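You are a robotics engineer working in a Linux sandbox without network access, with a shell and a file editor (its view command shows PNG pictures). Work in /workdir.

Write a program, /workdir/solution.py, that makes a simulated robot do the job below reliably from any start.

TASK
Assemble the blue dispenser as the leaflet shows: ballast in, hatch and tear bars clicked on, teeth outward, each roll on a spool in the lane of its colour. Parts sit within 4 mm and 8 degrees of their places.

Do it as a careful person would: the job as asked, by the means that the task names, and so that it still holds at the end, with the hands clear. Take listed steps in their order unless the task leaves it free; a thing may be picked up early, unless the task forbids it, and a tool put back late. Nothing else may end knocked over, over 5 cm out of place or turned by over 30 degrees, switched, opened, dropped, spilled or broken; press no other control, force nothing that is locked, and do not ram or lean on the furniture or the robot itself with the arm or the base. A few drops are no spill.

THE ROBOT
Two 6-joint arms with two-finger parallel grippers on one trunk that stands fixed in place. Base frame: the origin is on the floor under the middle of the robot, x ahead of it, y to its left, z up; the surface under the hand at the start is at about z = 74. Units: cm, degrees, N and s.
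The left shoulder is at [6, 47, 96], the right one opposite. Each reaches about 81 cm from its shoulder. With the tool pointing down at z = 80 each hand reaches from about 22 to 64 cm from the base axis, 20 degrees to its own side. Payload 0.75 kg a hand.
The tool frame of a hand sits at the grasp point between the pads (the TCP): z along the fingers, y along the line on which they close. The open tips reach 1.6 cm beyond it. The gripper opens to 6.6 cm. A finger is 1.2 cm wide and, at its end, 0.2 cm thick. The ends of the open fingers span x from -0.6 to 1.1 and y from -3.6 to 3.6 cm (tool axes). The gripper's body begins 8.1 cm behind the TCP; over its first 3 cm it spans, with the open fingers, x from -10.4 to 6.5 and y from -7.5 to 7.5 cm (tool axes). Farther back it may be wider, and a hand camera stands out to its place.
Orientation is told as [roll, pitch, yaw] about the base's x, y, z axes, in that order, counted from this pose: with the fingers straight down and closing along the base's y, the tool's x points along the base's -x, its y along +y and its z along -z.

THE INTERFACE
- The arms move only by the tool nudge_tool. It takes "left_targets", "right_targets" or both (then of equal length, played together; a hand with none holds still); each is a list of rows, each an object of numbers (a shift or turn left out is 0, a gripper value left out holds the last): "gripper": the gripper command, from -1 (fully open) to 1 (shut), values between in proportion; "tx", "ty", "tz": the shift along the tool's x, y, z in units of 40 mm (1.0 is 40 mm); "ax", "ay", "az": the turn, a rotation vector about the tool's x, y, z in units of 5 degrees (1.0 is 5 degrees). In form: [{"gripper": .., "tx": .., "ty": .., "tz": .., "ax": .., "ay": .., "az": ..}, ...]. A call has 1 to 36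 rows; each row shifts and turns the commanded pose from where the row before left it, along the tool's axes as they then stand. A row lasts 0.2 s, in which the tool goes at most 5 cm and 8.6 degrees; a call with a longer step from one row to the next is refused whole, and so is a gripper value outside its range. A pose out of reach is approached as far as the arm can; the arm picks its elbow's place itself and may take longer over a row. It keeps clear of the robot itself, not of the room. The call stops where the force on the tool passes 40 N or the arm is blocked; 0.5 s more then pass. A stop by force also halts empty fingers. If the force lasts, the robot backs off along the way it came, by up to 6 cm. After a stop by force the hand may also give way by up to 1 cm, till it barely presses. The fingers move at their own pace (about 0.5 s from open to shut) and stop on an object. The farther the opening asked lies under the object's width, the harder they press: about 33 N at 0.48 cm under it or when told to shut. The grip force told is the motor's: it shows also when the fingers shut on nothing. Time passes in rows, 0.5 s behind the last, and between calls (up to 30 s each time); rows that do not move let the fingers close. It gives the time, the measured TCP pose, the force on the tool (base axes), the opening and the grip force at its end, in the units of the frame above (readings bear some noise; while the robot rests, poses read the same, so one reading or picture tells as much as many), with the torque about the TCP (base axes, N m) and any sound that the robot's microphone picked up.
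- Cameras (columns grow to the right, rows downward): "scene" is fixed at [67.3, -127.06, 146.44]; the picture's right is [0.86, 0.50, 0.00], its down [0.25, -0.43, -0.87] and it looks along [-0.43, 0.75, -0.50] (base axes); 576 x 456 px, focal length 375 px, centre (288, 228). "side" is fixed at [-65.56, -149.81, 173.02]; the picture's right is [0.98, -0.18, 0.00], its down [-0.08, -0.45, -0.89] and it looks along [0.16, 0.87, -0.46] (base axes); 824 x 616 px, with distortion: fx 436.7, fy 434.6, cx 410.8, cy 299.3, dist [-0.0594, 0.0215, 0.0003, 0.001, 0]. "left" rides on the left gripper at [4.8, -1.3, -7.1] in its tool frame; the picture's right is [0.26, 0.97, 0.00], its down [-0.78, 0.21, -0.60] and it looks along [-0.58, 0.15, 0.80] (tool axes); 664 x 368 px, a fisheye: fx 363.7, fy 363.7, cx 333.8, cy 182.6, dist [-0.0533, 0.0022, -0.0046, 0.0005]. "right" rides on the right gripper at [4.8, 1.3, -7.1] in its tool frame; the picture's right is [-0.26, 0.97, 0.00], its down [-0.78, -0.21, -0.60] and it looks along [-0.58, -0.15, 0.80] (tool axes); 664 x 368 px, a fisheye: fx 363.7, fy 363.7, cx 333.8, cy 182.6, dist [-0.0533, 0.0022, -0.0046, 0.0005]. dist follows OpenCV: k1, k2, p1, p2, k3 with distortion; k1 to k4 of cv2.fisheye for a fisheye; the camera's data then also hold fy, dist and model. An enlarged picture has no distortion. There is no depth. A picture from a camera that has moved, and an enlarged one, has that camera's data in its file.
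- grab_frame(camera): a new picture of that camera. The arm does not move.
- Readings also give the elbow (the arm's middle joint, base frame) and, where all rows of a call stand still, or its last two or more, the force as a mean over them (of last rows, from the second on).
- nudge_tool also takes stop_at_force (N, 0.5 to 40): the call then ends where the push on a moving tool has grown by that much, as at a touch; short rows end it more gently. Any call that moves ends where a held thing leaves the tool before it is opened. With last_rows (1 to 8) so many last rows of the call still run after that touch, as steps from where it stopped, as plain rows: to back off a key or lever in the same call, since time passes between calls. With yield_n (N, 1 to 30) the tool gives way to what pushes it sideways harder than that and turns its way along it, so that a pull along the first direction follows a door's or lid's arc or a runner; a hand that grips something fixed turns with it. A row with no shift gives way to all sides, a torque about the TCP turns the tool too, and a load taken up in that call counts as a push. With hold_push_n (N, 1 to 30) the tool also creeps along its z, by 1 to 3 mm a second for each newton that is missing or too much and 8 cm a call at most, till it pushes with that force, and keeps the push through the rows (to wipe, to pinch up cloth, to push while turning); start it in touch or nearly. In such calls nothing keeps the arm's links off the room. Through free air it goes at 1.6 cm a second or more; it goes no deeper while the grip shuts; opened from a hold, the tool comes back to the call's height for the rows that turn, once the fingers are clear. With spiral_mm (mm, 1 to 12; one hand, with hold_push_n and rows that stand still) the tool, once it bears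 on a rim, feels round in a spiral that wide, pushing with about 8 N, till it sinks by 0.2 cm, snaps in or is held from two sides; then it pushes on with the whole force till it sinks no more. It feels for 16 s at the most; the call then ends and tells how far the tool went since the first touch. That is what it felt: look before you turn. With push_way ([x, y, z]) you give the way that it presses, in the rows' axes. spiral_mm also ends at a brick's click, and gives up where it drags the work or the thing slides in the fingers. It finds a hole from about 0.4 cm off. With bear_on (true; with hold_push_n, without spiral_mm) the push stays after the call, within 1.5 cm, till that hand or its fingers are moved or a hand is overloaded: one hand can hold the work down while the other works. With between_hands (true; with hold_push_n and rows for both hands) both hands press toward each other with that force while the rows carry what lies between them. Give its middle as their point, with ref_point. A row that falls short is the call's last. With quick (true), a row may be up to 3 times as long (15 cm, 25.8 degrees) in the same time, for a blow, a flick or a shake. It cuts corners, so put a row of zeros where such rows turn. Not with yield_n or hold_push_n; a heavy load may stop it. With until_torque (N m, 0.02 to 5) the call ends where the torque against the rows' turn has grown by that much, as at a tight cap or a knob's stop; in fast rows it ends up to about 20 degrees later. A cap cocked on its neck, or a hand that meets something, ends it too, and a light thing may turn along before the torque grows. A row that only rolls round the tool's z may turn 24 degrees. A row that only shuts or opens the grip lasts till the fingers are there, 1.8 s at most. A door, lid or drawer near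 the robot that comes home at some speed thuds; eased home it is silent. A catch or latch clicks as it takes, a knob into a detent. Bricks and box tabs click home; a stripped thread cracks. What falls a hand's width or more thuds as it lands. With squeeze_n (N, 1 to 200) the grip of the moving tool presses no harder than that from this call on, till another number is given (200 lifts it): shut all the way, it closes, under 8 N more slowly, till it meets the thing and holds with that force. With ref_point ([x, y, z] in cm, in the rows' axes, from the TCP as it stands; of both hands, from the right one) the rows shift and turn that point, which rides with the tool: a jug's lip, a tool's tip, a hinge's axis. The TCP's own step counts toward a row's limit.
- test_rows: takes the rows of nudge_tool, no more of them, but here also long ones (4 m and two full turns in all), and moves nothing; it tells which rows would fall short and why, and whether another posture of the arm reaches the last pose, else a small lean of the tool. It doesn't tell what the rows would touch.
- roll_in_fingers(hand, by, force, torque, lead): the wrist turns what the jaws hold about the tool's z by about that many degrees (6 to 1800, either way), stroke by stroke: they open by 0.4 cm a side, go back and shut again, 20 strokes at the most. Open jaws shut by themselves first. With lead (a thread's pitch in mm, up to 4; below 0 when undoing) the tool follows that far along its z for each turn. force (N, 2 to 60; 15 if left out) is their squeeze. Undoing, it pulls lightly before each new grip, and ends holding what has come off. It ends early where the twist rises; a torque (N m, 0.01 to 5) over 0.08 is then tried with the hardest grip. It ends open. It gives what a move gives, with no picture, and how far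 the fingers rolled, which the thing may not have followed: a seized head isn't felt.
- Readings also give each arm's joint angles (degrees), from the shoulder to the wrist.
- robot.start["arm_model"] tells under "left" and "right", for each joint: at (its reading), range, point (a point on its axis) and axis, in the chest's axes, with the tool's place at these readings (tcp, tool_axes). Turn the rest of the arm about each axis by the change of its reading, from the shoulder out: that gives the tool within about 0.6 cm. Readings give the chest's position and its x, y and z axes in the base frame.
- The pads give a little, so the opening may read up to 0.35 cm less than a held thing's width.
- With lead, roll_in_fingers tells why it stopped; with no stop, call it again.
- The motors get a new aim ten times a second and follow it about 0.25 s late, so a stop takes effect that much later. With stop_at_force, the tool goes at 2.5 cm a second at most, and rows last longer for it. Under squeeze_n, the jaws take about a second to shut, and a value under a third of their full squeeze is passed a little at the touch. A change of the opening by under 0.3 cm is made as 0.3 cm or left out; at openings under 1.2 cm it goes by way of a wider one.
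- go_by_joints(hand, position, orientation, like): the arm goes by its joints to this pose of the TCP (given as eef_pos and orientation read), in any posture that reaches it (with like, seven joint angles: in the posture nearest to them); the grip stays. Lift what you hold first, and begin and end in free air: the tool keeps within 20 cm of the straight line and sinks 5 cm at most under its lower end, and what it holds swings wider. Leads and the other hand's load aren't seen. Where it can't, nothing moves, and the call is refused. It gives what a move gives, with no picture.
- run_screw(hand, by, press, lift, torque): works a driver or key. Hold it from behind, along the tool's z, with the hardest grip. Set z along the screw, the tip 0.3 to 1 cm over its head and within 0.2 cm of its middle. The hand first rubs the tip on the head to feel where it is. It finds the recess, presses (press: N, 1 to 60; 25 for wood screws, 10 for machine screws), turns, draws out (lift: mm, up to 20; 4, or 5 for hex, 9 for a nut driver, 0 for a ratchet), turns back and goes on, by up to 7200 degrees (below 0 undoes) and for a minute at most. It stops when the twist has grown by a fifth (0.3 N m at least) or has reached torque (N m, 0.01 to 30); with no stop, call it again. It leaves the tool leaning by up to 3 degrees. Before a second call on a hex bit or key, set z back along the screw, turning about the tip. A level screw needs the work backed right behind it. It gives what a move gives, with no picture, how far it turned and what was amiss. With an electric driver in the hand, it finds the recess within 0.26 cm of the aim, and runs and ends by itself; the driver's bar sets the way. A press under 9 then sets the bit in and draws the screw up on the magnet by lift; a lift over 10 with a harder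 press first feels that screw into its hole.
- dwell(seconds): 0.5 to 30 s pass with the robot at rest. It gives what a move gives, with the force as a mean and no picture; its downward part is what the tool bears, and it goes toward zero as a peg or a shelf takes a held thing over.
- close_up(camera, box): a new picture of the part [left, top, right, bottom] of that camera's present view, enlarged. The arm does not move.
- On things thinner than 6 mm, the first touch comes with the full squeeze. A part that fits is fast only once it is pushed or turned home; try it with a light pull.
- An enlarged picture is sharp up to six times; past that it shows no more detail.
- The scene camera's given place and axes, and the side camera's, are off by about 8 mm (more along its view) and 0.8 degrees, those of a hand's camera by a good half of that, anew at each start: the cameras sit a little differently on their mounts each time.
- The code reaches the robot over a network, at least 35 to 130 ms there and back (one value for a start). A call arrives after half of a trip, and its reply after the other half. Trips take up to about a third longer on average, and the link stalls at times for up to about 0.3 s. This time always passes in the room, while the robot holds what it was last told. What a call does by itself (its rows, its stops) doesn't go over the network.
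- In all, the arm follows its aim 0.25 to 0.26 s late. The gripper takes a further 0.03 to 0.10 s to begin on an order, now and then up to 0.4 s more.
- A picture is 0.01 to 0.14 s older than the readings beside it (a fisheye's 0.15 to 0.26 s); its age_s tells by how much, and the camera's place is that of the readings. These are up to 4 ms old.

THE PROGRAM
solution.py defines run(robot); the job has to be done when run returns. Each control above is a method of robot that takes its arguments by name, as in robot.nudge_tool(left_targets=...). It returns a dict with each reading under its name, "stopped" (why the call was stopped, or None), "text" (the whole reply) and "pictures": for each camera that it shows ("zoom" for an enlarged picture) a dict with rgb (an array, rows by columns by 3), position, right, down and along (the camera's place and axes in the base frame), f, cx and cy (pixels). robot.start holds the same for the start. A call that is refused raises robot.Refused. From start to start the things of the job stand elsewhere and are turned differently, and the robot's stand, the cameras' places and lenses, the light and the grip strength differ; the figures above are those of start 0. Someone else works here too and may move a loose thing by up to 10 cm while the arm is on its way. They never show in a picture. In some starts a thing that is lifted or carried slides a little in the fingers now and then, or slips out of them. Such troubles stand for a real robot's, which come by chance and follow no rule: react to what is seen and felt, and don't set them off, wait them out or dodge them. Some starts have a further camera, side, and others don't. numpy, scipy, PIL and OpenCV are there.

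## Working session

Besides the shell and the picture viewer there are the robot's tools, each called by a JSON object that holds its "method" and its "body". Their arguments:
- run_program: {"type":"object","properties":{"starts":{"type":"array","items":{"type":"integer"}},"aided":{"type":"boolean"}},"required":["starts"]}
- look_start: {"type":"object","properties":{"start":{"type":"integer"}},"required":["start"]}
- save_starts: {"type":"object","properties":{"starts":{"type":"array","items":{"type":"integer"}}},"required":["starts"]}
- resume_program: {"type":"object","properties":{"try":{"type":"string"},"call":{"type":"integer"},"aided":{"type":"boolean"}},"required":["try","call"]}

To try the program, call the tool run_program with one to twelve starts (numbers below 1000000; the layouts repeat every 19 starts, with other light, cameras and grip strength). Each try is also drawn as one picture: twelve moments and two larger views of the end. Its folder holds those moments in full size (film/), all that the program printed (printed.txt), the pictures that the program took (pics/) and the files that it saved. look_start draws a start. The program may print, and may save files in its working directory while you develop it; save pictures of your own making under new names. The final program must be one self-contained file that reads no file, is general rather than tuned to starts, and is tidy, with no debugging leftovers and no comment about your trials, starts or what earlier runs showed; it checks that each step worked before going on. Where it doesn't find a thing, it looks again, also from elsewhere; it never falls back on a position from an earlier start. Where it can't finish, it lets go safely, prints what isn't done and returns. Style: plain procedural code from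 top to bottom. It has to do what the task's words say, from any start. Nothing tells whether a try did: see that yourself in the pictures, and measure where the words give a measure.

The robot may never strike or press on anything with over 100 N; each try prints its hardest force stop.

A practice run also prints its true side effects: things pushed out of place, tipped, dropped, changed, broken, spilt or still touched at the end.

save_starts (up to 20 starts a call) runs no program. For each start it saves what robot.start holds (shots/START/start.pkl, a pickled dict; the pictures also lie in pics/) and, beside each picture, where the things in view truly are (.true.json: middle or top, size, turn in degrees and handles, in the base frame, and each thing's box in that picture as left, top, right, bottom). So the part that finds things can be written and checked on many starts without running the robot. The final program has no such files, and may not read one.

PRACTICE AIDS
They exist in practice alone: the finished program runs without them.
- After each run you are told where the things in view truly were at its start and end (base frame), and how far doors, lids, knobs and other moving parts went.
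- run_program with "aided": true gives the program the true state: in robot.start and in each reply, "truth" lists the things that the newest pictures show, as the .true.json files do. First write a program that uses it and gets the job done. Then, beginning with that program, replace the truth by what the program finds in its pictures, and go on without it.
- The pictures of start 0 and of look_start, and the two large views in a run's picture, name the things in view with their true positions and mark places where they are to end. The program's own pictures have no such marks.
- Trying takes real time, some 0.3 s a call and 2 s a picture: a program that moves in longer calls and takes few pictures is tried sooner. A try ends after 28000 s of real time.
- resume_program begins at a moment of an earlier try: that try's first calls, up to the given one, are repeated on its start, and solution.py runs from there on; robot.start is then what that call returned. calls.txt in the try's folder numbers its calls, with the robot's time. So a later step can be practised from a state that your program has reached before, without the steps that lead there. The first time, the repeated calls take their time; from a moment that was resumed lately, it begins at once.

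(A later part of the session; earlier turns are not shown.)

```bash
cd /workdir && cat src/b_edges.py src/c_room.py
```

```text
# ---------------------------------------------------------------- shapes, as convex solids with edges

def box(x0, x1, y0, y1, z0, z1):
    return [(x, y, z) for x in (x0, x1) for y in (y0, y1) for z in (z0, z1)]


def slab(x0, x1, outline):
    return [(x, y, z) for x in (x0, x1) for y, z in outline]


def loop(points):
    return [(points[i - 1], points[i]) for i in range(len(points))]


def circle(radius, z, count=48):
    return [(radius * np.cos(a), radius * np.sin(a), z) for a in np.arange(count) * 2 * np.pi / count]


def faces(solid):
    planes = ConvexHull(np.array(solid, float)).equations
    return planes[np.unique(planes.round(4), axis=0, return_index=True)[1]]


def shape(solids, lines=(), rounded=(), step=0.2):
    """Points along the edges of solids and along drawn lines; rounded solids only hide what is behind."""
    planes = [faces(solid) for solid in solids]
    edges = [(a, b, True) for a, b in lines]
    for solid, own in zip(solids, planes):
        touching = np.abs(np.array(solid) @ own[:, :3].T + own[:, 3]) < 1e-3
        for i, j in itertools.combinations(range(len(solid)), 2):
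            shared = own[touching[i] & touching[j], :3]
            if len(shared) == 2 and shared[0] @ shared[1] < 0.85:
                edges.append((solid[i], solid[j], False))
    points, ways, drawn = [], [], []
    for a, b, is_line in edges:
        a, b = np.array(a, float), np.array(b, float)
        count = max(1, int(norm(b - a) / step))
        points += [a + (b - a) * (k + 0.5) / count for k in range(count)]
        ways += [(b - a) / norm(b - a)] * count
        drawn += [is_line] * count
    points, ways = np.array(points), np.array(ways)
    u = np.cross(ways, [0.31, 0.57, 0.76])
    u /= norm(u, axis=1, keepdims=True)
    filled = np.zeros(len(points))
    for a in np.arange(24) * np.pi / 12 if solids else ():
        probe = points + 0.02 * (np.cos(a) * u + np.sin(a) * np.cross(ways, u))
        filled += np.any([(probe @ own[:, :3].T + own[:, 3]).max(1) < 0 for own in planes], axis=0)
    real = np.array(drawn) | ((np.abs(filled - 12) > 1.5) & (filled < 22))
    return {"points": points[real], "ways": ways[real], "planes": planes + [faces(solid) for solid in rounded]}


def thinned(model, keep):
    return dict(model, points=model["points"][keep], ways=model["ways"][keep])


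def hidden(planes, points, eye, grazing=0.0):
    """Which points have a solid before them, or within that angle (in radians) of their line of sight."""
    result = np.zeros(len(points), bool)
    rays = eye - points
    cones = grazing * norm(rays, axis=1, keepdims=True)
    for own in planes:
        outside, rate = points @ own[:, :3].T + own[:, 3] + 0.03, rays @ own[:, :3].T - cones
        along = -outside / np.where(np.abs(rate) < 1e-9, 1e-9, rate)
        result |= np.where(rate < 0, along, 0).max(1).clip(0) < np.where(rate >= 0, along, 1).min(1).clip(None, 1)
    return result


def fingers(opening, length, margin=0.0):
    """The two wedge-shaped fingers in the tool frame."""
    return [[(TIP[0] + x, side * (opening / 2 + y), TIP[2] - back + (0 if back else margin))
             for back in (0, length)
             for x in (0.5 + 0.192 * back + margin, -0.5 - 0.363 * back - margin)
             for y in (-0.01 + 0.101 * back - margin, 0.175 + 0.443 * back + margin)] for side in (-1, 1)]


def finger_planes(opening):
    """The fingers with their round bosses, as far as they hide things."""
    bosses = [[(1.9 + x, side * (opening / 2 + y), z - 5.08) for x, z, _ in circle(0.88, 0, 12) for y in (0.95, 2.7)]
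              for side in (-1, 1)]
    return [faces(solid) for solid in fingers(opening, 8.0, 0.06) + bosses]


def body_shape():
    half, end, deck, floor, wall, notch = 8.9, 10.75, 3.79, 1.02, 1.75, 2.45
    solids = [box(-half, half, -end, end, 0, floor), box(-half, half, -end, -6.88, floor, deck),
              box(-half, half, -3.84, -2.37, floor, deck), box(-half, -5.03, -6.88, -3.84, floor, deck),
              box(5.03, half, -6.88, -3.84, floor, deck)]
    front = [(-2.37, floor), (-2.37, 4.55), (-0.7, 6.71), (1.13, 8.55), (2.67, 9.13)]
    back = [(4.85, 9.13), (6.38, 8.88), (8.94, 7.36), (end, 4.02), (end, floor)]
    lines = []
    for x in LANES:
        solids.append(slab(x - 1.79, x + 1.79, [(-end, deck), (-10.46, 6.99), (-8.58, 6.99), (-7.99, deck)]))
        solids.append(box(x - 1.07, x + 1.07, -9.8, -9.25, 6.99, 7.55))
        for a, b in ((x - wall, x - notch), (x + wall, x + notch)):
            solids.append(slab(a, b, front + [(3.3, 8.1), (3.3, floor)]))
            solids.append(slab(a, b, back + [(4.23, floor), (4.23, 8.1)]))
            solids.append(box(a, b, 3.3, 4.23, floor, 6.52))
        lines += loop([(x - 1.51, -3.19, deck), (x + 1.51, -3.19, deck), (x + 1.51, -2.45, deck), (x - 1.51, -2.45, deck)])
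        lines += loop([(x - 1.63, -end, 0.95), (x + 1.63, -end, 0.95), (x + 1.63, -end, 2.8), (x - 1.63, -end, 2.8)])
    borders = [-half] + [x + side * notch for x in LANES for side in (-1, 1)] + [half]
    solids += [slab(a, b, front + back) for a, b in zip(borders[::2], borders[1::2])]
    return shape(solids, lines)


def tube(inner, outer, z0, z1, count=16):
    rims = [circle(radius, z, count) for radius in (inner / np.cos(np.pi / count), outer) for z in (z0, z1)]
    return [[rim[i - 1] for rim in rims] + [rim[i] for rim in rims] for i in range(count)]


def round_shape(circles, rounded, drums):
    """Circles (radius, height) on both faces of a thing that is alike either way up; drums show an outline."""
    rims = [np.array(circle(radius, side * z, int(16 + 40 * radius))) for radius, z in circles for side in (-1, 1)]
    points = np.vstack(rims)
    ways = np.cross([0, 0, 1], points)
    return dict(points=points, ways=ways / norm(ways, axis=1, keepdims=True), drums=drums,
                planes=[faces(solid) for solid in rounded])


def bar_shape():
    teeth = [(0.1505 * (i - 11), -1.395 if i % 2 else -1.245, 1.11) for i in range(23)]
    block = box(-1.695, 1.695, -0.785, 0.785, 0, 1.11)
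    socket = loop([(-1.17, -0.36, 0), (1.17, -0.36, 0), (1.17, 0.36, 0), (-1.17, 0.36, 0)])
    model = shape([block, box(-1.695, 1.695, -1.23, -0.785, 0.91, 1.11)], list(zip(teeth, teeth[1:])) + socket, step=0.1)
    x, y, z = model["points"].T
    x[(np.abs(x) > 1.69) & (y > -0.785) & (z > 1.1)] *= 0.977      # the block's ends are bevelled
    return dict(thinned(model, np.abs(y + 1.23) > 1e-3),
                from_afar=shape([block, box(-1.695, 1.695, -1.32, -0.785, 0.91, 1.11)], socket, step=0.15))


def board_shape():
    rims = [line for y in HOLES for line in loop(np.add(circle(0.45, 1.2, 24), (0, y, 0)))]
    return shape([box(-3.6, 3.6, -14, 14, 0, 1.2)], rims, step=0.3)


LANES = (-5.61, 0.0, 5.61)
HOLES = (-10.0, 0.0, 10.0)
ROLL_EDGES, ROLL_WALL = [(5.41, 1.5), (4.06, 1.5), (3.82, 1.5)], tube(3.82, 5.41, -1.5, 1.5)
SPOOL_EDGES = [(3.59, 1.5), (3.3, 1.5), (3.3, 0.2), (0.8, 0.2), (0.8, 1.5), (0.32, 2.2)]
SPOOL_CORE = [circle(radius, -z, 16) + circle(radius, z, 16) for radius, z in ((3.5, 0.2), (0.8, 1.5), (0.4, 2.1))]
STUBS = [(0.4, -2.1, -1.6), (0.4, 1.6, 2.1)]
MODELS = {"body": body_shape(), "bar": bar_shape(),
          "ballast": shape([box(-4.885, 4.885, -1.385, 1.385, 0, 1.18), box(-2.48, 2.48, -0.585, 0.585, 1.18, 2.08)]),
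          "hatch": shape([box(-4.88, 4.88, -1.43, 1.43, 0, 0.45), box(-5.37, 5.37, -1.865, 1.865, 0.45, 0.73),
                          box(-2.125, 2.125, -0.575, 0.575, 0.73, 1.8)]),
          "board": board_shape(),
          "roll": round_shape(ROLL_EDGES, ROLL_WALL, [(5.41, -1.4, 1.4)]),
          "spool": round_shape(SPOOL_EDGES + [(3.75, 1.34)], tube(3.3, 3.62, -1.5, 1.5) + SPOOL_CORE
                               + tube(3.5, 3.75, -1.3, 1.3, 12), [(3.75, -1.2, 1.2)] + STUBS),
          "reel": round_shape(ROLL_EDGES + SPOOL_EDGES, tube(3.3, 5.41, -1.5, 1.5) + SPOOL_CORE,
                              [(5.41, -1.4, 1.4)] + STUBS)}
SQUASH = pose((0, 4.6, 0.8), np.diag([1, 0.96, 1])) @ pose((0, -4.6, -0.8))     # of a roll that is held by its wall
PLAY = 0.15     # of a spool in its roll
MODELS.update({"pinched " + kind: dict(MODELS[kind], squashed=True) for kind in ("roll", "reel")})


# ---------------------------------------------------------------- pictures, and fitting shapes to them

def project(picture, points):
    """Pixels of points given in the camera's axes."""
    x, y, z = np.moveaxis(points, -1, 0)
    if picture.get("model") == "fisheye":
        radius = np.hypot(x, y) + 1e-9
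        angle = np.arctan2(radius, z)
        scale = angle * np.polyval([*picture["dist"][::-1], 1], angle * angle) / radius
    else:
        scale = 1 / np.maximum(z, 1e-3)
    return np.stack([picture["cx"] + picture["f"] * scale * x, picture["cy"] + picture.get("fy", picture["f"]) * scale * y], -1)


def prepared(hand, picture):
    """Adds what the fits need: the camera's true pose, a smoothed copy, and what stands before the lens."""
    arm = ARM[hand]
    return dict(picture, hand=hand, q=arm["q"], camera=tool(hand) @ arm["mount"], maps={},
                smooth=cv2.GaussianBlur(np.sqrt(picture["rgb"].astype(np.float32) + 10), (0, 0), 0.8),
                screens=[(arm["mount"], finger_planes(arm["opening"]))])


def wide_view(hand):
    return prepared(hand, STATE["robot"].grab_frame(camera=hand)["pictures"][hand])


def close_view(hand, points, margin=15):
    """An enlarged picture that takes in these points of the room."""
    lens = ARM[hand]["lens"]
    height, width = lens["rgb"].shape[:2]
    pixels = project(lens, apply(inv(tool(hand) @ ARM[hand]["mount"]), np.atleast_2d(points)))
    low, high = pixels.min(0).clip(0, (width, height)), pixels.max(0).clip(0, (width, height))
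    half = int(np.clip((high - low).max() / 2 + margin, 40, height / 2))
    u, v = ((low + high) / 2).clip(half, (width - half, height - half)).astype(int).tolist()
    reply = STATE["robot"].close_up(camera=hand, box=[u - half, v - half, u + half, v + half])
    return prepared(hand, reply["pictures"]["zoom"])


def in_sight(picture, points):
    """Which points (camera axes) lie in the picture with nothing before them."""
    height, width = picture["rgb"].shape[:2]
    pixels = project(picture, points)
    seen = (points[:, 2] > 1) & np.all((pixels > 3) & (pixels < (width - 4, height - 4)), axis=1)
    for frame, planes in picture["screens"]:
        seen[seen] = ~hidden(planes, apply(frame, points[seen]), frame[:3, 3])
    return seen


def visible(model, picture, T):
    """The edge points that show in the picture, spread evenly over it."""
    eye = inv(T)[:3, 3]
    if picture["f"] / norm(eye) < 20:
        model = model.get("from_afar", model)
    for radius, z0, z1 in model.get("drums", ()):
        if norm(eye[:2]) > radius + 0.5:
            spread = np.degrees(np.arccos(radius / norm(eye[:2])))
            sides = [turn("z", heading(eye) + side * spread) @ (radius, 0, z)
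                     for side in (-1, 1) for z in np.arange(z0, z1, 0.1)]
            model = dict(model, points=np.vstack([model["points"], sides]),
                         ways=np.vstack([model["ways"], [(0, 0, 1)] * len(sides)]))
    seen = in_sight(picture, apply(T, model["points"]))
    seen[seen] = ~hidden(model["planes"], model["points"][seen], eye, 0.05)
    model = thinned(model, seen)
    if not seen.any():
        return model
    if model.get("squashed"):
        tape = norm(model["points"][:, :2], axis=1, keepdims=True) > 3.8
        model["points"] = np.where(tape, apply(SQUASH, model["points"]), model["points"] + (0, PLAY, 0))
    pixels = project(picture, apply(T, model["points"]))
    spacing = np.clip(np.ptp(pixels, axis=0).max() / 70, 1, 7)
    return thinned(model, np.unique((pixels // spacing) @ (1, 1e4), return_index=True)[1])


def edge_pixels(model, picture, T):
    pixels = project(picture, apply(T, model["points"]))
    along = project(picture, apply(T, model["points"] + 0.01 * model["ways"])) - pixels
    return pixels, along / (norm(along, axis=-1, keepdims=True) + 1e-9)


def nearest_edges(model, picture, T, reach):
    """For each model point the image edge beside it: its pixel, its normal and its strength."""
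    pixels, along = edge_pixels(model, picture, T)
    normal, steps = np.c_[-along[:, 1], along[:, 0]], np.arange(-reach - 2, reach + 3)
    profile = 0
    for shift in range(-2, 3):
        at = ((pixels + shift * along)[:, None] + steps[None, :, None] * normal[:, None]).astype(np.float32)
        profile = profile + cv2.remap(picture["smooth"], at[..., 0], at[..., 1], cv2.INTER_LINEAR,
                                      borderMode=cv2.BORDER_REPLICATE) / 5
    slope = norm(profile[:, 2:] - profile[:, :-2], axis=2)
    before, here, after = slope[:, :-2], slope[:, 1:-1], slope[:, 2:]
    strength = np.where((here >= before) & (here > after) & (here > 0.15), np.minimum(here / 0.8, 1), 0)
    offset = steps[2:-2] + (0.5 * (before - after) / np.minimum(before - 2 * here + after, -1e-6)).clip(-1, 1)
    best = np.arange(len(pixels)), (strength * np.exp(-0.5 * (steps[2:-2] / (0.6 * reach)) ** 2)).argmax(1)
    return pixels + normal * offset[best][:, None], normal, strength[best]


def fit(model, picture, T, spread, reaches=(12, 9, 7, 5, 4, 3, 3), frame=None, six=np.zeros(6)):
    """Draws the pose T (camera axes) onto the picture's edges. It may go by about spread along and about
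    the axes of a frame, beginning at six. Returns the share of edge points that match, and the pose."""
    frame = T if frame is None else frame
    within, prior = inv(frame) @ T, np.diag(4 / np.square(spread))
    for reach in reaches:
        seen = visible(model, picture, frame @ from_six(six) @ within)
        if len(seen["points"]) < 12:
            return 0.0, T
        found, normal, strength = nearest_edges(seen, picture, frame @ from_six(six) @ within, reach)

        def misses(at):
            return ((found - project(picture, apply(frame @ from_six(at) @ within, seen["points"]))) * normal).sum(-1)

        for _ in range(3):
            miss, *nudged = misses(six + 1e-3 * np.eye(7, 6, -1))
            slopes, weight = (miss - nudged).T / 1e-3, strength / (1 + (miss / (0.25 * reach)) ** 2) ** 2
            six = six + np.linalg.solve(slopes.T @ (slopes * weight[:, None]) + prior,
                                        slopes.T @ (weight * miss) - prior @ six)
    return np.mean(strength * (np.abs(misses(six)) < 0.4 * reaches[-1])), frame @ from_six(six) @ within


def best_fit(fits):
    return max(fits, key=lambda pair: pair[0])


def edge_maps(picture, shrink):
    """How strongly an edge of each of eight directions passes through each pixel of a shrunk picture."""
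    if shrink not in picture["maps"]:
        small = cv2.resize(picture["smooth"], None, fx=1 / shrink, fy=1 / shrink, interpolation=cv2.INTER_AREA)
        gx, gy = cv2.Sobel(small, cv2.CV_32F, 1, 0) / 4, cv2.Sobel(small, cv2.CV_32F, 0, 1) / 4
        maps = []
        for angle in np.arange(8, dtype=np.float32) * np.float32(np.pi / 8):
            across = norm(gx * np.cos(angle) + gy * np.sin(angle), axis=2)
            along = norm(gy * np.cos(angle) - gx * np.sin(angle), axis=2)
            edge = np.clip(across - 1.5 * along - 0.1, 0, 0.6) / 0.6
            maps.append(cv2.GaussianBlur(edge, (0, 0), 1.2) - cv2.GaussianBlur(edge, (0, 0), 6))
        picture["maps"][shrink] = np.array(maps)
    return picture["maps"][shrink]


def directions(along):
    return np.round(np.arctan2(along[..., 0], -along[..., 1]) / (np.pi / 8)).astype(int) % 8


def search(model, picture, guesses, reach, shrink=3):
    """Shifts each guess across the picture by up to reach pixels; returns them, best match first."""
    reach = max(1, int(reach / shrink))
    maps = np.pad(edge_maps(picture, shrink), ((0, 0), (reach + 1,) * 2, (reach + 1,) * 2))
    sample = thinned(model, np.random.default_rng(0).permutation(len(model["points"]))[:750])
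    results = []
    for T in guesses:
        seen = visible(sample, picture, T)
        if len(seen["points"]) < 12:
            continue
        pixels, along = edge_pixels(seen, picture, T)
        bins, corners = directions(along), np.round((pixels + 0.5) / shrink + 0.5).astype(int)
        score = sum(maps[b, v:v + 2 * reach + 1, u:u + 2 * reach + 1] for b, (u, v) in zip(bins, corners))
        dv, du = (np.array(np.unravel_index(score.argmax(), score.shape)) - reach) * shrink
        middle = apply(T, seen["points"]).mean(0)
        shift = np.array([du, dv, 0]) * middle[2] / picture["f"]
        results.append((score.max() / (len(bins) + 20), pose(shift) @ T))
    return [T for _, T in sorted(results, key=lambda result: -result[0])]


def explore(model, picture, T, spread, frame):
    """Scatters poses round T and lets the best ones climb on to the picture's edges.
    Returns their shifts and turns in the frame, best match first."""
    random, seen = STATE["random"], visible(model, picture, T)
    if len(seen["points"]) < 12:
        return np.zeros((1, 6))
    seen = thinned(seen, random.permutation(len(seen["points"]))[:130])
    size = np.ptp(project(picture, apply(T, seen["points"])), axis=0).max()

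    def scores(sixes, coarseness):
        shrink = int(np.clip(coarseness * size / 500, 1, coarseness))
        maps = edge_maps(picture, shrink)
        pixels, along = edge_pixels(seen, picture, frame @ from_six(sixes.reshape(-1, 6)) @ inv(frame) @ T)
        at = (pixels / shrink).astype(int)
        u, v = np.moveaxis(at.clip(0, np.array(maps.shape[:0:-1]) - 1), -1, 0)
        return (maps[directions(along), v, u] * (u == at[..., 0]) * (v == at[..., 1])).sum(1).reshape(sixes.shape[:-1])

    sixes = random.normal(size=(1500, 6)) * spread * random.uniform(0, 1.6, (1500, 1))
    sixes = sixes[np.argsort(-scores(sixes, 10))]
    for keep, coarseness, step in ((20, 10, 0.3), (16, 6, 0.2), (12, 6, 0.12), (8, 3, 0.08), (6, 3, 0.04)):
        tries = sixes[:keep, None] + random.normal(size=(keep, 50, 6)) * spread * step * np.linspace(0, 1.3, 50)[:, None]
        marks = scores(tries, coarseness)
        sixes = tries[np.arange(keep), marks.argmax(1)][np.argsort(-marks.max(1))]
    return sixes

# ---------------------------------------------------------------- what stands on the table, and ways round it

CELL, CORNER, GRID = 0.5, np.array([0.0, -95.0]), (230, 360)
PLAN = CORNER + CELL * np.moveaxis(np.indices(GRID), 0, -1)     # the place of each cell
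BULK = {"body": [(8.9, -10.75, -2.3, 3.8), (7.5, -10.75, -8.0, 8.2), (8.9, -2.4, -0.7, 6.8), (8.9, -0.7, 9.0, 9.2),
                 (8.9, 9.0, 10.75, 7.4)],
        "ballast": [(4.9, -1.4, 1.4, 2.1)], "hatch": [(5.4, -1.9, 1.9, 1.8)], "bar": [(1.7, -1.0, 1.0, 1.1)],
        "board": [(3.6, -14.0, 14.0, 1.2)]}
ROUND = {"roll": (5.4, 1.5), "spool": (3.75, 1.5), "reel": (5.4, 1.5)}


def lattice(x0, x1, y0, y1, z0, z1, step=2.0):
    sides = [np.linspace(a, b, 1 + int(np.ceil((b - a) / step))) for a, b in ((x0, x1), (y0, y1), (z0, z1))]
    return [p for p in itertools.product(*sides) if any(v in (side[0], side[-1]) for v, side in zip(p, sides))]


GRIPPER = np.array(lattice(-2.2, 2.4, -7.2, 7.2, -10.2, -7.8) + lattice(3.5, 6.4, -2.6, 2.6, -9.2, -6.6)
                   + lattice(-10.5, -5, -2.2, 2.2, -13.3, -8.9) + lattice(-2.6, 2.6, -2.4, 2.4, -21, -11, 2.6))


def cells(points):
    return np.clip(np.round((np.asarray(points)[..., :2] - CORNER) / CELL).astype(int), 0, np.array(GRID) - 1)


def hulls(thing):
    """Corner points of the blocks that a thing fills, in its own frame."""
    if thing["kind"] in ROUND:
        drums = [ROUND[thing["kind"]]] + [(0.4, 2.2)] * (thing["kind"] != "roll")
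        return [circle(radius, -half, 16) + circle(radius, half, 16) for radius, half in drums]
    return [box(-half, half, y0, y1, 0, top) for half, y0, y1, top in BULK[thing["kind"]]]


def outline(thing):
    return np.vstack([apply(where(thing), corners) for corners in hulls(thing)])


def known(*kinds):
    return [thing for thing in STATE["things"] if thing["kind"] in kinds]


def held():
    return [thing for thing in STATE["things"] if thing.get("hand")]


def standing(*without):
    """The things that no hand holds, but for these."""
    return [thing for thing in STATE["things"] if not thing.get("hand") and not any(thing is other for other in without)]


def footprint(points):
    return cv2.fillConvexPoly(np.zeros(GRID, np.uint8), cv2.convexHull(cells(points)[:, ::-1].astype(np.int32)), 1) > 0


def covered(things):
    return np.any([footprint(outline(thing)) for thing in things], axis=0)


def widened(image, margin):
    size = 2 * int(round(margin / CELL)) + 1
    return cv2.dilate(image.astype(np.float32), cv2.getStructuringElement(cv2.MORPH_ELLIPSE, (size, size))).astype(image.dtype)


def heights(margin, things=None):
    """How high the room is filled over each cell of the table, widened by a margin."""
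    result = STATE["clutter"]
    for thing in standing() if things is None else things:
        for corners in hulls(thing):
            points = apply(thing["T"], corners)
            result = np.maximum(result, footprint(points) * points[:, 2].max())
    return widened(result, margin)


def hand_points(opening, load=None):
    """Points over the gripper, the fingers and a held thing, in the tool frame."""
    corners = np.array(fingers(opening, 1.0)).reshape(2, 2, 4, 3)
    rims = np.concatenate([corners, (corners[:, :, [0, 1]] + corners[:, :, [2, 3]]) / 2], axis=2)
    points = [GRIPPER] + [(rims[:, 0] + back * (rims[:, 1] - rims[:, 0])).reshape(-1, 3)
                          for back in (0, 0.4, 0.8, 1.3, 1.9, 2.6, 3.4, 4.2, 5, 6, 7, 8)]
    if load is not None:
        points += [apply(load["in_hand"], corners) for corners in hulls(load)]
    return np.vstack(points)


def arm_points(hand, q, points):
    """The hand's points in the room, and those of the forearm's underside."""
    offset = ARM[hand]["calibration"][0]
    T, places = forward(hand, q + offset)[:2]
    forearm = np.linspace(places[2], places[4], 8)
    return np.vstack([apply(T, points), forearm - (0, 0, 4), forearm + (0, 0, 2)])


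def headroom(points, ground):
    return (points[:, 2] - ground[tuple(cells(points).T)]).min()


def overhang(poses):
    """For each pose, 0 if it is well over the tabletop, rising to 1 beyond its edge."""
    inside = ndimage.distance_transform_edt(STATE["tabletop"]) * CELL
    return (1 - inside[tuple(cells(poses[:, :3, 3]).T)] / 6).clip(0)


def route(hand, start, goal, opening):
    """Joint readings from start to goal that keep clear of the room and the other arm, or None."""
    own = hand_points(opening, ARM[hand]["holds"])
    other = ARM[OTHER[hand]]
    neighbour = cKDTree(arm_points(OTHER[hand], other["q"], hand_points(other["opening"], other["holds"])))
    ground = heights(2.0)

    def room(q):
        points = arm_points(hand, q, own)
        return min(headroom(points, ground), neighbour.query(points, distance_upper_bound=9)[0].min() - 2)

    def rising(q):
        """The way straight up from q until the hand is over everything near it."""
        T, path = true_pose(hand, q), [q]
        while headroom(arm_points(hand, path[-1], own), ground) < 2.5 and len(path) < 12 \
                and strain(hand, lifted(T, len(path))) < np.inf:
            path.append(joints_for(hand, lifted(T, len(path))))
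        return path

    def raised(q, height):
        T = true_pose(hand, q)
        inward = np.r_[(SHOULDER[hand] - T[:3, 3])[:2], 0]
        options = [pose(inward / norm(inward) * pull + (0, 0, height)) @ T for pull in (0, 1, 2, 3.5, 6, 9)]
        return next((joints_for(hand, option) for option in options if strain(hand, option) < np.inf), q)

    leaving, arriving = rising(start), rising(goal)[::-1]
    start, goal = leaving[-1], arriving[0]
    first, last = room(start) - 0.3, room(goal) - 0.3
    ways = [[]] + [[raised(start, up), raised(goal, over)] for up, over in ((3, 3), (7, 7), (12, 4), (4, 12), (13, 13), (19, 19))]
    for lean, height in itertools.product(((0, 80), (-20, 95), (10, 60)), (6, 12)):
        ways.append([raised(start, height)] + [np.r_[q[0], lean, q[3], 90, q[5]] for q in (start, goal)] + [raised(goal, height)])
    for aside in STATE["random"].normal(size=(150, 2, 6)) * np.linspace(6, 24, 150)[:, None, None]:
        ways.append(list((aside + (start, goal)).clip(JOINT_MIN + 8, JOINT_MAX - 8)))
    best = (-1.5, None)
    for way in ways:
        stops = [start] + way + [goal]
        path = [q for a, b in zip(stops, stops[1:]) for q in joint_line(hand, a, b)]
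        spares = (room(q) - min(3.5, first + np.abs(q - start).max() / 8, last + np.abs(q - goal).max() / 8) for q in path)
        spares = list(itertools.takewhile(lambda spare: spare > best[0] + 0.3, spares))
        if len(spares) == len(path):
            best = (min(spares), leaving[1:] + path + arriving)
        if best[0] > -0.4:
            break
    return best[1]


def travel(hand, T, opening=None):
    """Brings the fingers to T through free air."""
    arm, goal = ARM[hand], joints_for(hand, T)
    for _ in range(3):
        path = route(hand, arm["q"], goal, max(arm["opening"], opening or 0))
        if path is None:
            raise Trouble("there is no free way for the %s arm" % hand)
        far = np.abs(path[-1] - path[max(0, len(path) - 5)]) > 1
        if not follow(hand, path, opening):
            arm["command"] = np.where(far, arm["q"] + SAG + arm["side"] * SLACK / 2, arm["command"])
            return
    raise Trouble("the %s arm is held up on its way" % hand)


def park(hand):
    T = pose((29, np.sign(SHOULDER[hand][1]) * 42, 98), DOWN)
    if gap(tool(hand), T)[0] > 5:
        travel(hand, T)
```

```bash
cd /workdir && cat src/d_calib.py src/e_look.py
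```

```text
# ---------------------------------------------------------------- the hand cameras and the joints' offsets

FLEX = np.array([0, 0, 0, 0.5, 0.35, 0])                 # degrees per N m of gravity torque
NOMINAL = np.array([np.zeros(6), FLEX, np.zeros(6)])     # the joints' offsets, their flex, the shift and turn of the flange
FREE = (5, 5, 5, 10, 10, 10)


def wake_up(robot):
    """Reads the start and finds each camera's place on its hand from the fingers in its picture."""
    STATE.clear()
    STATE.update(robot=robot, things=[], sightings=[], snapped=False, random=np.random.default_rng(0),
                 tabletop=np.zeros(GRID, bool), clutter=TABLE + np.where(PLAN[..., 0] < 60, 10.0, 27.0))
    for hand in HANDS:
        ARM[hand] = dict(calibration=NOMINAL, holds=None)
    take_readings(robot.start)
    for hand in HANDS:
        arm, lens = ARM[hand], robot.start["pictures"][hand]
        arm["command"], arm["side"] = arm["q"].copy(), np.zeros(6)
        camera = pose(lens["position"], np.array([lens["right"], lens["down"], lens["along"]]).T)
        arm["mount"] = from_six(to_six(inv(read_pose(robot.start, hand)) @ camera))
        arm["lens"] = dict(lens, rgb=lens["rgb"][..., :0])
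        find_fingers(hand, lens)


def find_fingers(hand, lens):
    arm = ARM[hand]
    picture = dict(prepared(hand, lens), screens=[])
    model = shape(fingers(arm["opening"], 3.6), step=0.08)
    model = thinned(model, model["points"][:, 2] > -1.9)
    guesses = [pose((0, 0, depth), turn("z", roll)) @ inv(arm["mount"])
               for depth in np.arange(-1.8, 1.9, 0.3) for roll in np.arange(-1.8, 1.9, 0.6)]
    guesses = search(model, picture, guesses, 60, 2)[:20]
    quality, T = best_fit(fit(model, picture, T, (5, 5, 5, 0.25, 0.25, 0.25)) for T in guesses)
    if quality > 0.5:
        arm["mount"] = inv(T)


def sight_body(picture, guesses):
    """Looks for the body near these poses of the room and notes the sighting; gives its pose in the room, or None."""
    camera = true_pose(picture["hand"], picture["q"]) @ ARM[picture["hand"]]["mount"]
    leans = from_six(np.array(list(itertools.product([0], [0], (3.5, 5, 6.5), range(-8, 9, 4), range(-8, 9, 4), (-3, 0, 3)))))
    parts = [own @ inv(part["seat"]) for part in STATE["things"] if "seat" in part for own in MODELS[part["kind"]]["planes"]]
    model = dict(MODELS["body"], planes=MODELS["body"]["planes"] + parts)
    for upright in search(model, picture, inv(camera) @ np.array(guesses), 130, 5)[:4]:
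        for T in [upright] + search(model, picture, upright @ leans @ pose((0, 0, -5)), 30, 4)[:3]:
            for reaches in ((16, 14, 10, 10), (10, 7, 7, 5, 5, 3, 3)):
                quality, T = fit(model, picture, T, FREE, reaches)
            if quality > 0.68:
                STATE["sightings"].append((picture["hand"], picture["q"], T))
                return camera @ T
    return None


def calibrate(body):
    """Fits both arms' joint offsets and the body's place to all sightings of the body."""
    spread = np.array([[1.5, 0.5, 0.5, 4, 2.5, 4], [0, 0.02, 0.08, 0.25, 0.2, 0], [0.05, 0.05, 0.08, 0.2, 0.2, 0]])

    def unpack(x):
        return body["T"] @ flat(*x[:3], z=0), dict(zip(HANDS, NOMINAL + spread * x[3:].reshape(2, 3, 6)))

    def misses(x):
        place, calibration = unpack(x)
        rows = [to_six(inv(true_pose(hand, q, calibration[hand])) @ place @ inv(ARM[hand]["mount"] @ T))
                for hand, q, T in STATE["sightings"]]
        return np.r_[np.ravel(np.array(rows) / [0.04, 0.04, 0.04, 0.12, 0.12, 0.12]), x[3:]]

    result = least_squares(misses, np.zeros(39), max_nfev=5)
    result = least_squares(misses, result.x, loss="cauchy", f_scale=3, max_nfev=6)
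    body["T"], calibration = unpack(result.x)
    for hand in HANDS:
        ARM[hand]["calibration"] = calibration[hand]


def on_plan(picture, image, height):
    """An image as it lies over the table's cells at that height, and which cells it shows."""
    points = apply(inv(picture["camera"]), np.dstack([PLAN, np.full(GRID, height)]).reshape(-1, 3))
    at = project(picture, points).astype(np.float32).reshape(*GRID, 2)
    return cv2.remap(image, at[..., 0], at[..., 1], cv2.INTER_LINEAR), in_sight(picture, points).reshape(GRID)


def viewpoints(hand, point, distance, slant=0, fuss=1.0):
    """Yields tool poses from which the hand's camera has a free view of a point, the easiest first."""
    arm, ground = ARM[hand], heights(2.5)
    angles = STATE["random"].uniform((-180, 0, -180), (180, 60, 180), (4000, 3))
    axes = Rotation.from_euler("ZYZ", angles, degrees=True).as_matrix() @ DOWN
    rays = axes @ arm["mount"][:3, :3] @ (0, -0.15, 0.99)
    poses = pose(np.asarray(point) - distance * rays - axes @ arm["mount"][:3, 3], axes)
    effort = np.nan_to_num(norm(backward(hand, poses) - arm["q"], axis=1)) / 120
    costs = strain(hand, poses) + fuss * (effort + ((np.degrees(np.arccos(-rays[:, 2].clip(-1, 1))) - slant) / 12) ** 2)
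    own, walls = hand_points(OPEN, arm["holds"]), heights(0.0)
    for i in np.argsort(costs)[:np.sum(costs < 25)]:
        line = point - np.linspace(0.4, 1, 12)[:, None] * distance * rays[i]
        if headroom(apply(poses[i], own), ground) > 3.5 and headroom(line, walls) > 0:
            yield poses[i]


def go_and_see(hand, point, distance, slant=0):
    """Points the hand's camera at a point, with empty fingers out of its way; tells whether it could."""
    park(OTHER[hand])
    for T in itertools.islice(viewpoints(hand, point, distance, slant), 12):
        if route(hand, ARM[hand]["q"], joints_for(hand, T), ARM[hand]["opening"]):
            travel(hand, T)
            if not ARM[hand]["holds"] and ARM[hand]["opening"] < OPEN - 0.5:
                grip(hand, OPEN)
            return True
    return False


def hands_for(point):
    """The hands in the order in which they should look at a point: an empty one first, then the nearer."""
    return sorted(HANDS, key=lambda hand: (bool(ARM[hand]["holds"]), norm(SHOULDER[hand] - point)))


def look_at(point, size=7, slant=15):
    """An enlarged picture of a place on the table, from whichever hand gets a view of it."""
    for hand in hands_for(point):
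        if go_and_see(hand, point, 24, slant) or go_and_see(hand, point, 34, slant):
            return close_view(hand, point + circle(size, 0, 12))
    raise Trouble("no camera gets a view of a place on the table")


def find_body():
    """Looks over the table for a large blue thing, then closely for its turn; returns its pose, or None."""
    for x, y in ((48, -4), (50, -26), (48, 16), (38, -12), (62, -12), (62, 8), (48, -42)):
        hand = hands_for((x, y, TABLE))[0]
        if not go_and_see(hand, (x, y, TABLE), 42):
            continue
        picture = wide_view(hand)
        rgb, shown = on_plan(picture, picture["rgb"].astype(np.float32), TABLE + 5)
        blue = ndimage.gaussian_filter(shown * (rgb[..., 2] > 1.4 * rgb[..., 0] + 8).astype(float), 6 / CELL)
        middle = np.r_[PLAN[np.unravel_index(blue.argmax(), GRID)], TABLE + 4]
        if blue.max() > 0.3 and go_and_see(hand, middle, 32, 20):
            picture = close_view(hand, middle + box(-13, 13, -13, 13, -4, 4))
            T = sight_body(picture, [flat(*middle[:2], yaw) for yaw in range(0, 360, 4)])
            if T is not None:
                return flat(*apply(T, (0, 0, 4))[:2], heading(T[:3, 0]), TABLE + 0.13)
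    return None


def views_of(body, hand):
    """Yields pictures of the body from seven unlike postures of an arm."""
    park(OTHER[hand])
    middle = apply(body["T"], (0, 0, 4))
    poses = [T for far in (23, 27, 31) for T in itertools.islice(viewpoints(hand, middle, far, 25, 0.1), 120)]
    joints = backward(hand, np.array(poses)) / (8, 15, 20, 25, 12, 50)
    chosen = [0]
    while len(chosen) < 7:
        chosen.append(norm(joints[:, None] - joints[chosen], axis=2).min(1).argmax())
    for i in sorted(chosen, key=lambda i: joints[i, 5]):
        if route(hand, ARM[hand]["q"], joints_for(hand, poses[i]), OPEN):
            travel(hand, poses[i])
            yield close_view(hand, outline(body))


def learn_arms():
    """Finds the body, sights it with both arms, and fits the joints' offsets to what was seen.
    Begins anew where the sightings disagree, as when the body was moved between them."""
    for needed in (15, 14, 13, 12):
        STATE.update(things=[], sightings=[])
        body = dict(kind="body", T=find_body())
        if body["T"] is None:
            continue
        STATE["things"].append(body)
        finder = STATE["sightings"][0][0]
        pictures = [*views_of(body, OTHER[finder]), *views_of(body, finder)]
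        for turns in (range(-12, 13, 3), range(-21, 22, 3), range(-4, 5, 2)):
            guesses = [body["T"] @ flat(0, 0, yaw, z) for yaw in turns for z in (-1, 1)]
            pictures = [picture for picture in pictures if sight_body(picture, guesses) is None]
            calibrate(body)
        STATE["sightings"] = [(hand, q, T) for hand, q, T in STATE["sightings"]
                              if gap(body["T"], true_pose(hand, q) @ ARM[hand]["mount"] @ T)[0] < 0.4]
        if len(STATE["sightings"]) >= needed:
            return calibrate(body)
        print("Looking again, as the sightings of the dispenser disagree.")
        for arm in ARM.values():
            arm["calibration"] = NOMINAL
    raise Trouble("the dispenser could not be seen well enough")


# ---------------------------------------------------------------- close looks at known things

ON_TOP = np.array([0.5, 0.5, 0.12, 0.4, 0.4, 5])     # how far a thing may be from where it is expected
UNSETTLED = np.array([0.3, 0.3, 0.3, 4, 4, 4])
TUMBLED = np.array([0.5, 0.5, 0.9, 9, 9, 6])
IN_HAND = np.array([0.3, 0.06, 0.3, 2, 6, 2])        # this one in the axes of the fingertips
SURE = 0.45                                          # the least share of matching edges in a fit that can be trusted


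def screened(picture, things):
    """The picture, knowing that these things hide what lies behind them."""
    screens = [(inv(where(thing)) @ picture["camera"], MODELS[thing["kind"]]["planes"]) for thing in things]
    return dict(picture, screens=picture["screens"] + screens)


def among_others(picture, thing):
    """The picture, knowing what may stand before a thing."""
    line = np.linspace(picture["camera"][:3, 3], where(thing)[:3, 3], 8)
    return screened(picture, [other for other in STATE["things"] if other is not thing and other["kind"] != "board"
                              and norm(line - where(other)[:3, 3], axis=1).min() < 16])


def refine(kind, T, picture, spread, frame=None):
    """Fits a thing that may have gone from T by about spread, along and about the axes of a frame.
    Returns the match and its pose."""
    model, to_camera = MODELS[kind], inv(picture["camera"])
    T, frame = to_camera @ T, to_camera @ (pose(T[:3, 3]) if frame is None else frame)
    reaches = (12, 9, 7, 5, 4, 3, 4) if picture["f"] / norm(T[:3, 3]) > 20 else (4, 3, 3, 2)
    starts = [*explore(model, picture, T, spread, frame)[:5:2], np.zeros(6)]
    fits = [fit(model, picture, T, spread, reaches, frame, six) for six in starts]
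    marks = [quality - 0.012 * norm(to_six(inv(frame) @ found @ inv(T) @ frame) / spread) ** 2 for quality, found in fits]
    quality, found = fits[np.argmax(marks)]
    return quality, picture["camera"] @ found


def evidence(kind, fitted, picture):
    """How many of a picture's edges a fit explains."""
    quality, T = fitted
    return (quality - 0.35) * len(visible(MODELS[kind], picture, inv(picture["camera"]) @ T)["points"])


def move(thing, T):
    """Notes a standing thing's new place; the parts that sit in the body go with it."""
    thing["T"] = T if thing.get("fallen") else slid(thing["T"], T)
    for part in STATE["things"] if thing["kind"] == "body" else ():
        if "seat" in part:
            part["T"] = thing["T"] @ part["seat"]


def see_standing(thing, picture, shifts=()):
    """The pose of a standing thing as this picture shows it; it may also have gone by one of these shifts, in its own axes."""
    kind, picture, spread = thing["kind"], among_others(picture, thing), UNSETTLED if thing.get("fallen") else ON_TOP
    guesses = [thing["T"]] + [turned(thing["T"], 180)] * (kind == "bar" and not thing.get("fallen"))
    fits = [refine(kind, T, picture, spread) for T in guesses + [thing["T"] @ pose(shift) for shift in shifts]]
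    if best_fit(fits)[0] < SURE + 0.2:
        fits += [refine(kind, T, picture, spread * (2.5, 2.5, 1, 1, 1, 2.5)) for T in guesses]
    if best_fit(fits)[0] < SURE + 0.1:
        fits += [refine(kind, pose(shift) @ thing["T"], picture, spread * (1, 1, 2, 1, 1, 1)) for shift in circle(1.0, 0, 6)]
    quality, T = best_fit(fits)
    if quality < SURE:
        if kind == "body":     # it may now stand anywhere near
            STATE["clutter"] = np.maximum(STATE["clutter"], TABLE + 12.5 * widened(covered([thing]), 10))
        else:
            forget(thing)
        raise Trouble("the %s is not where it was" % kind)
    move(thing, T)
    return T


def squared(thing):
    """How a held thing lies in the tool frame when the pads bear flat on it."""
    T, hold = thing["in_hand"], thing["hold"]
    line = T[:3, hold["axis"]]
    T = pose(TIP, Rotation.align_vectors([(0, np.sign(line[1]), 0)], [line])[0].as_matrix()) @ pose(-TIP) @ T
    return pose((0, -apply(T, hold["point"])[1], 0)) @ T


def held_shape(thing):
    return "pinched " * (thing["kind"] in ("roll", "reel") and thing["hold"]["axis"] == 1) + thing["kind"]


def see_held(thing, picture=None):
    """Measures how a thing lies in the fingers, between which it may have slid or swung."""
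    hand, kind = thing["hand"], held_shape(thing)
    picture, tips = among_others(picture or close_view(hand, outline(thing)), thing), tool(hand) @ pose(TIP)
    fits = [refine(kind, where(thing), picture, UNSETTLED, tips)] if thing["hold"]["rough"] else []
    thing["in_hand"] = squared(thing)
    fits.append(refine(kind, where(thing), picture, IN_HAND, tips))
    for swing in (0, 20, -20, 45, -45, 70, -70):
        if best_fit(fits)[0] < SURE + (0.2 if abs(swing) < 30 else 0):
            T = tips @ pose(axes=turn("y", swing)) @ inv(tips) @ where(thing)
            fits.append(refine(kind, T, picture, 2 * IN_HAND, tips))
    quality, T = best_fit(fits)
    if quality < SURE - 0.1:
        raise Trouble("the %s cannot be made out in the fingers" % kind)
    for axis in "xy" if kind == "bar" and thing.get("tumbled") and not thing["hold"]["rough"] else "":
        flipped = refine(kind, T @ pose((0, 0, 1.11), turn(axis, 180)), picture, 2 * IN_HAND, tips)
        if evidence(kind, flipped, picture) > 1.15 * evidence(kind, (quality, T), picture):
            raise Trouble("the bar is upside down in the fingers")
    thing["in_hand"] = inv(tool(hand)) @ T
```

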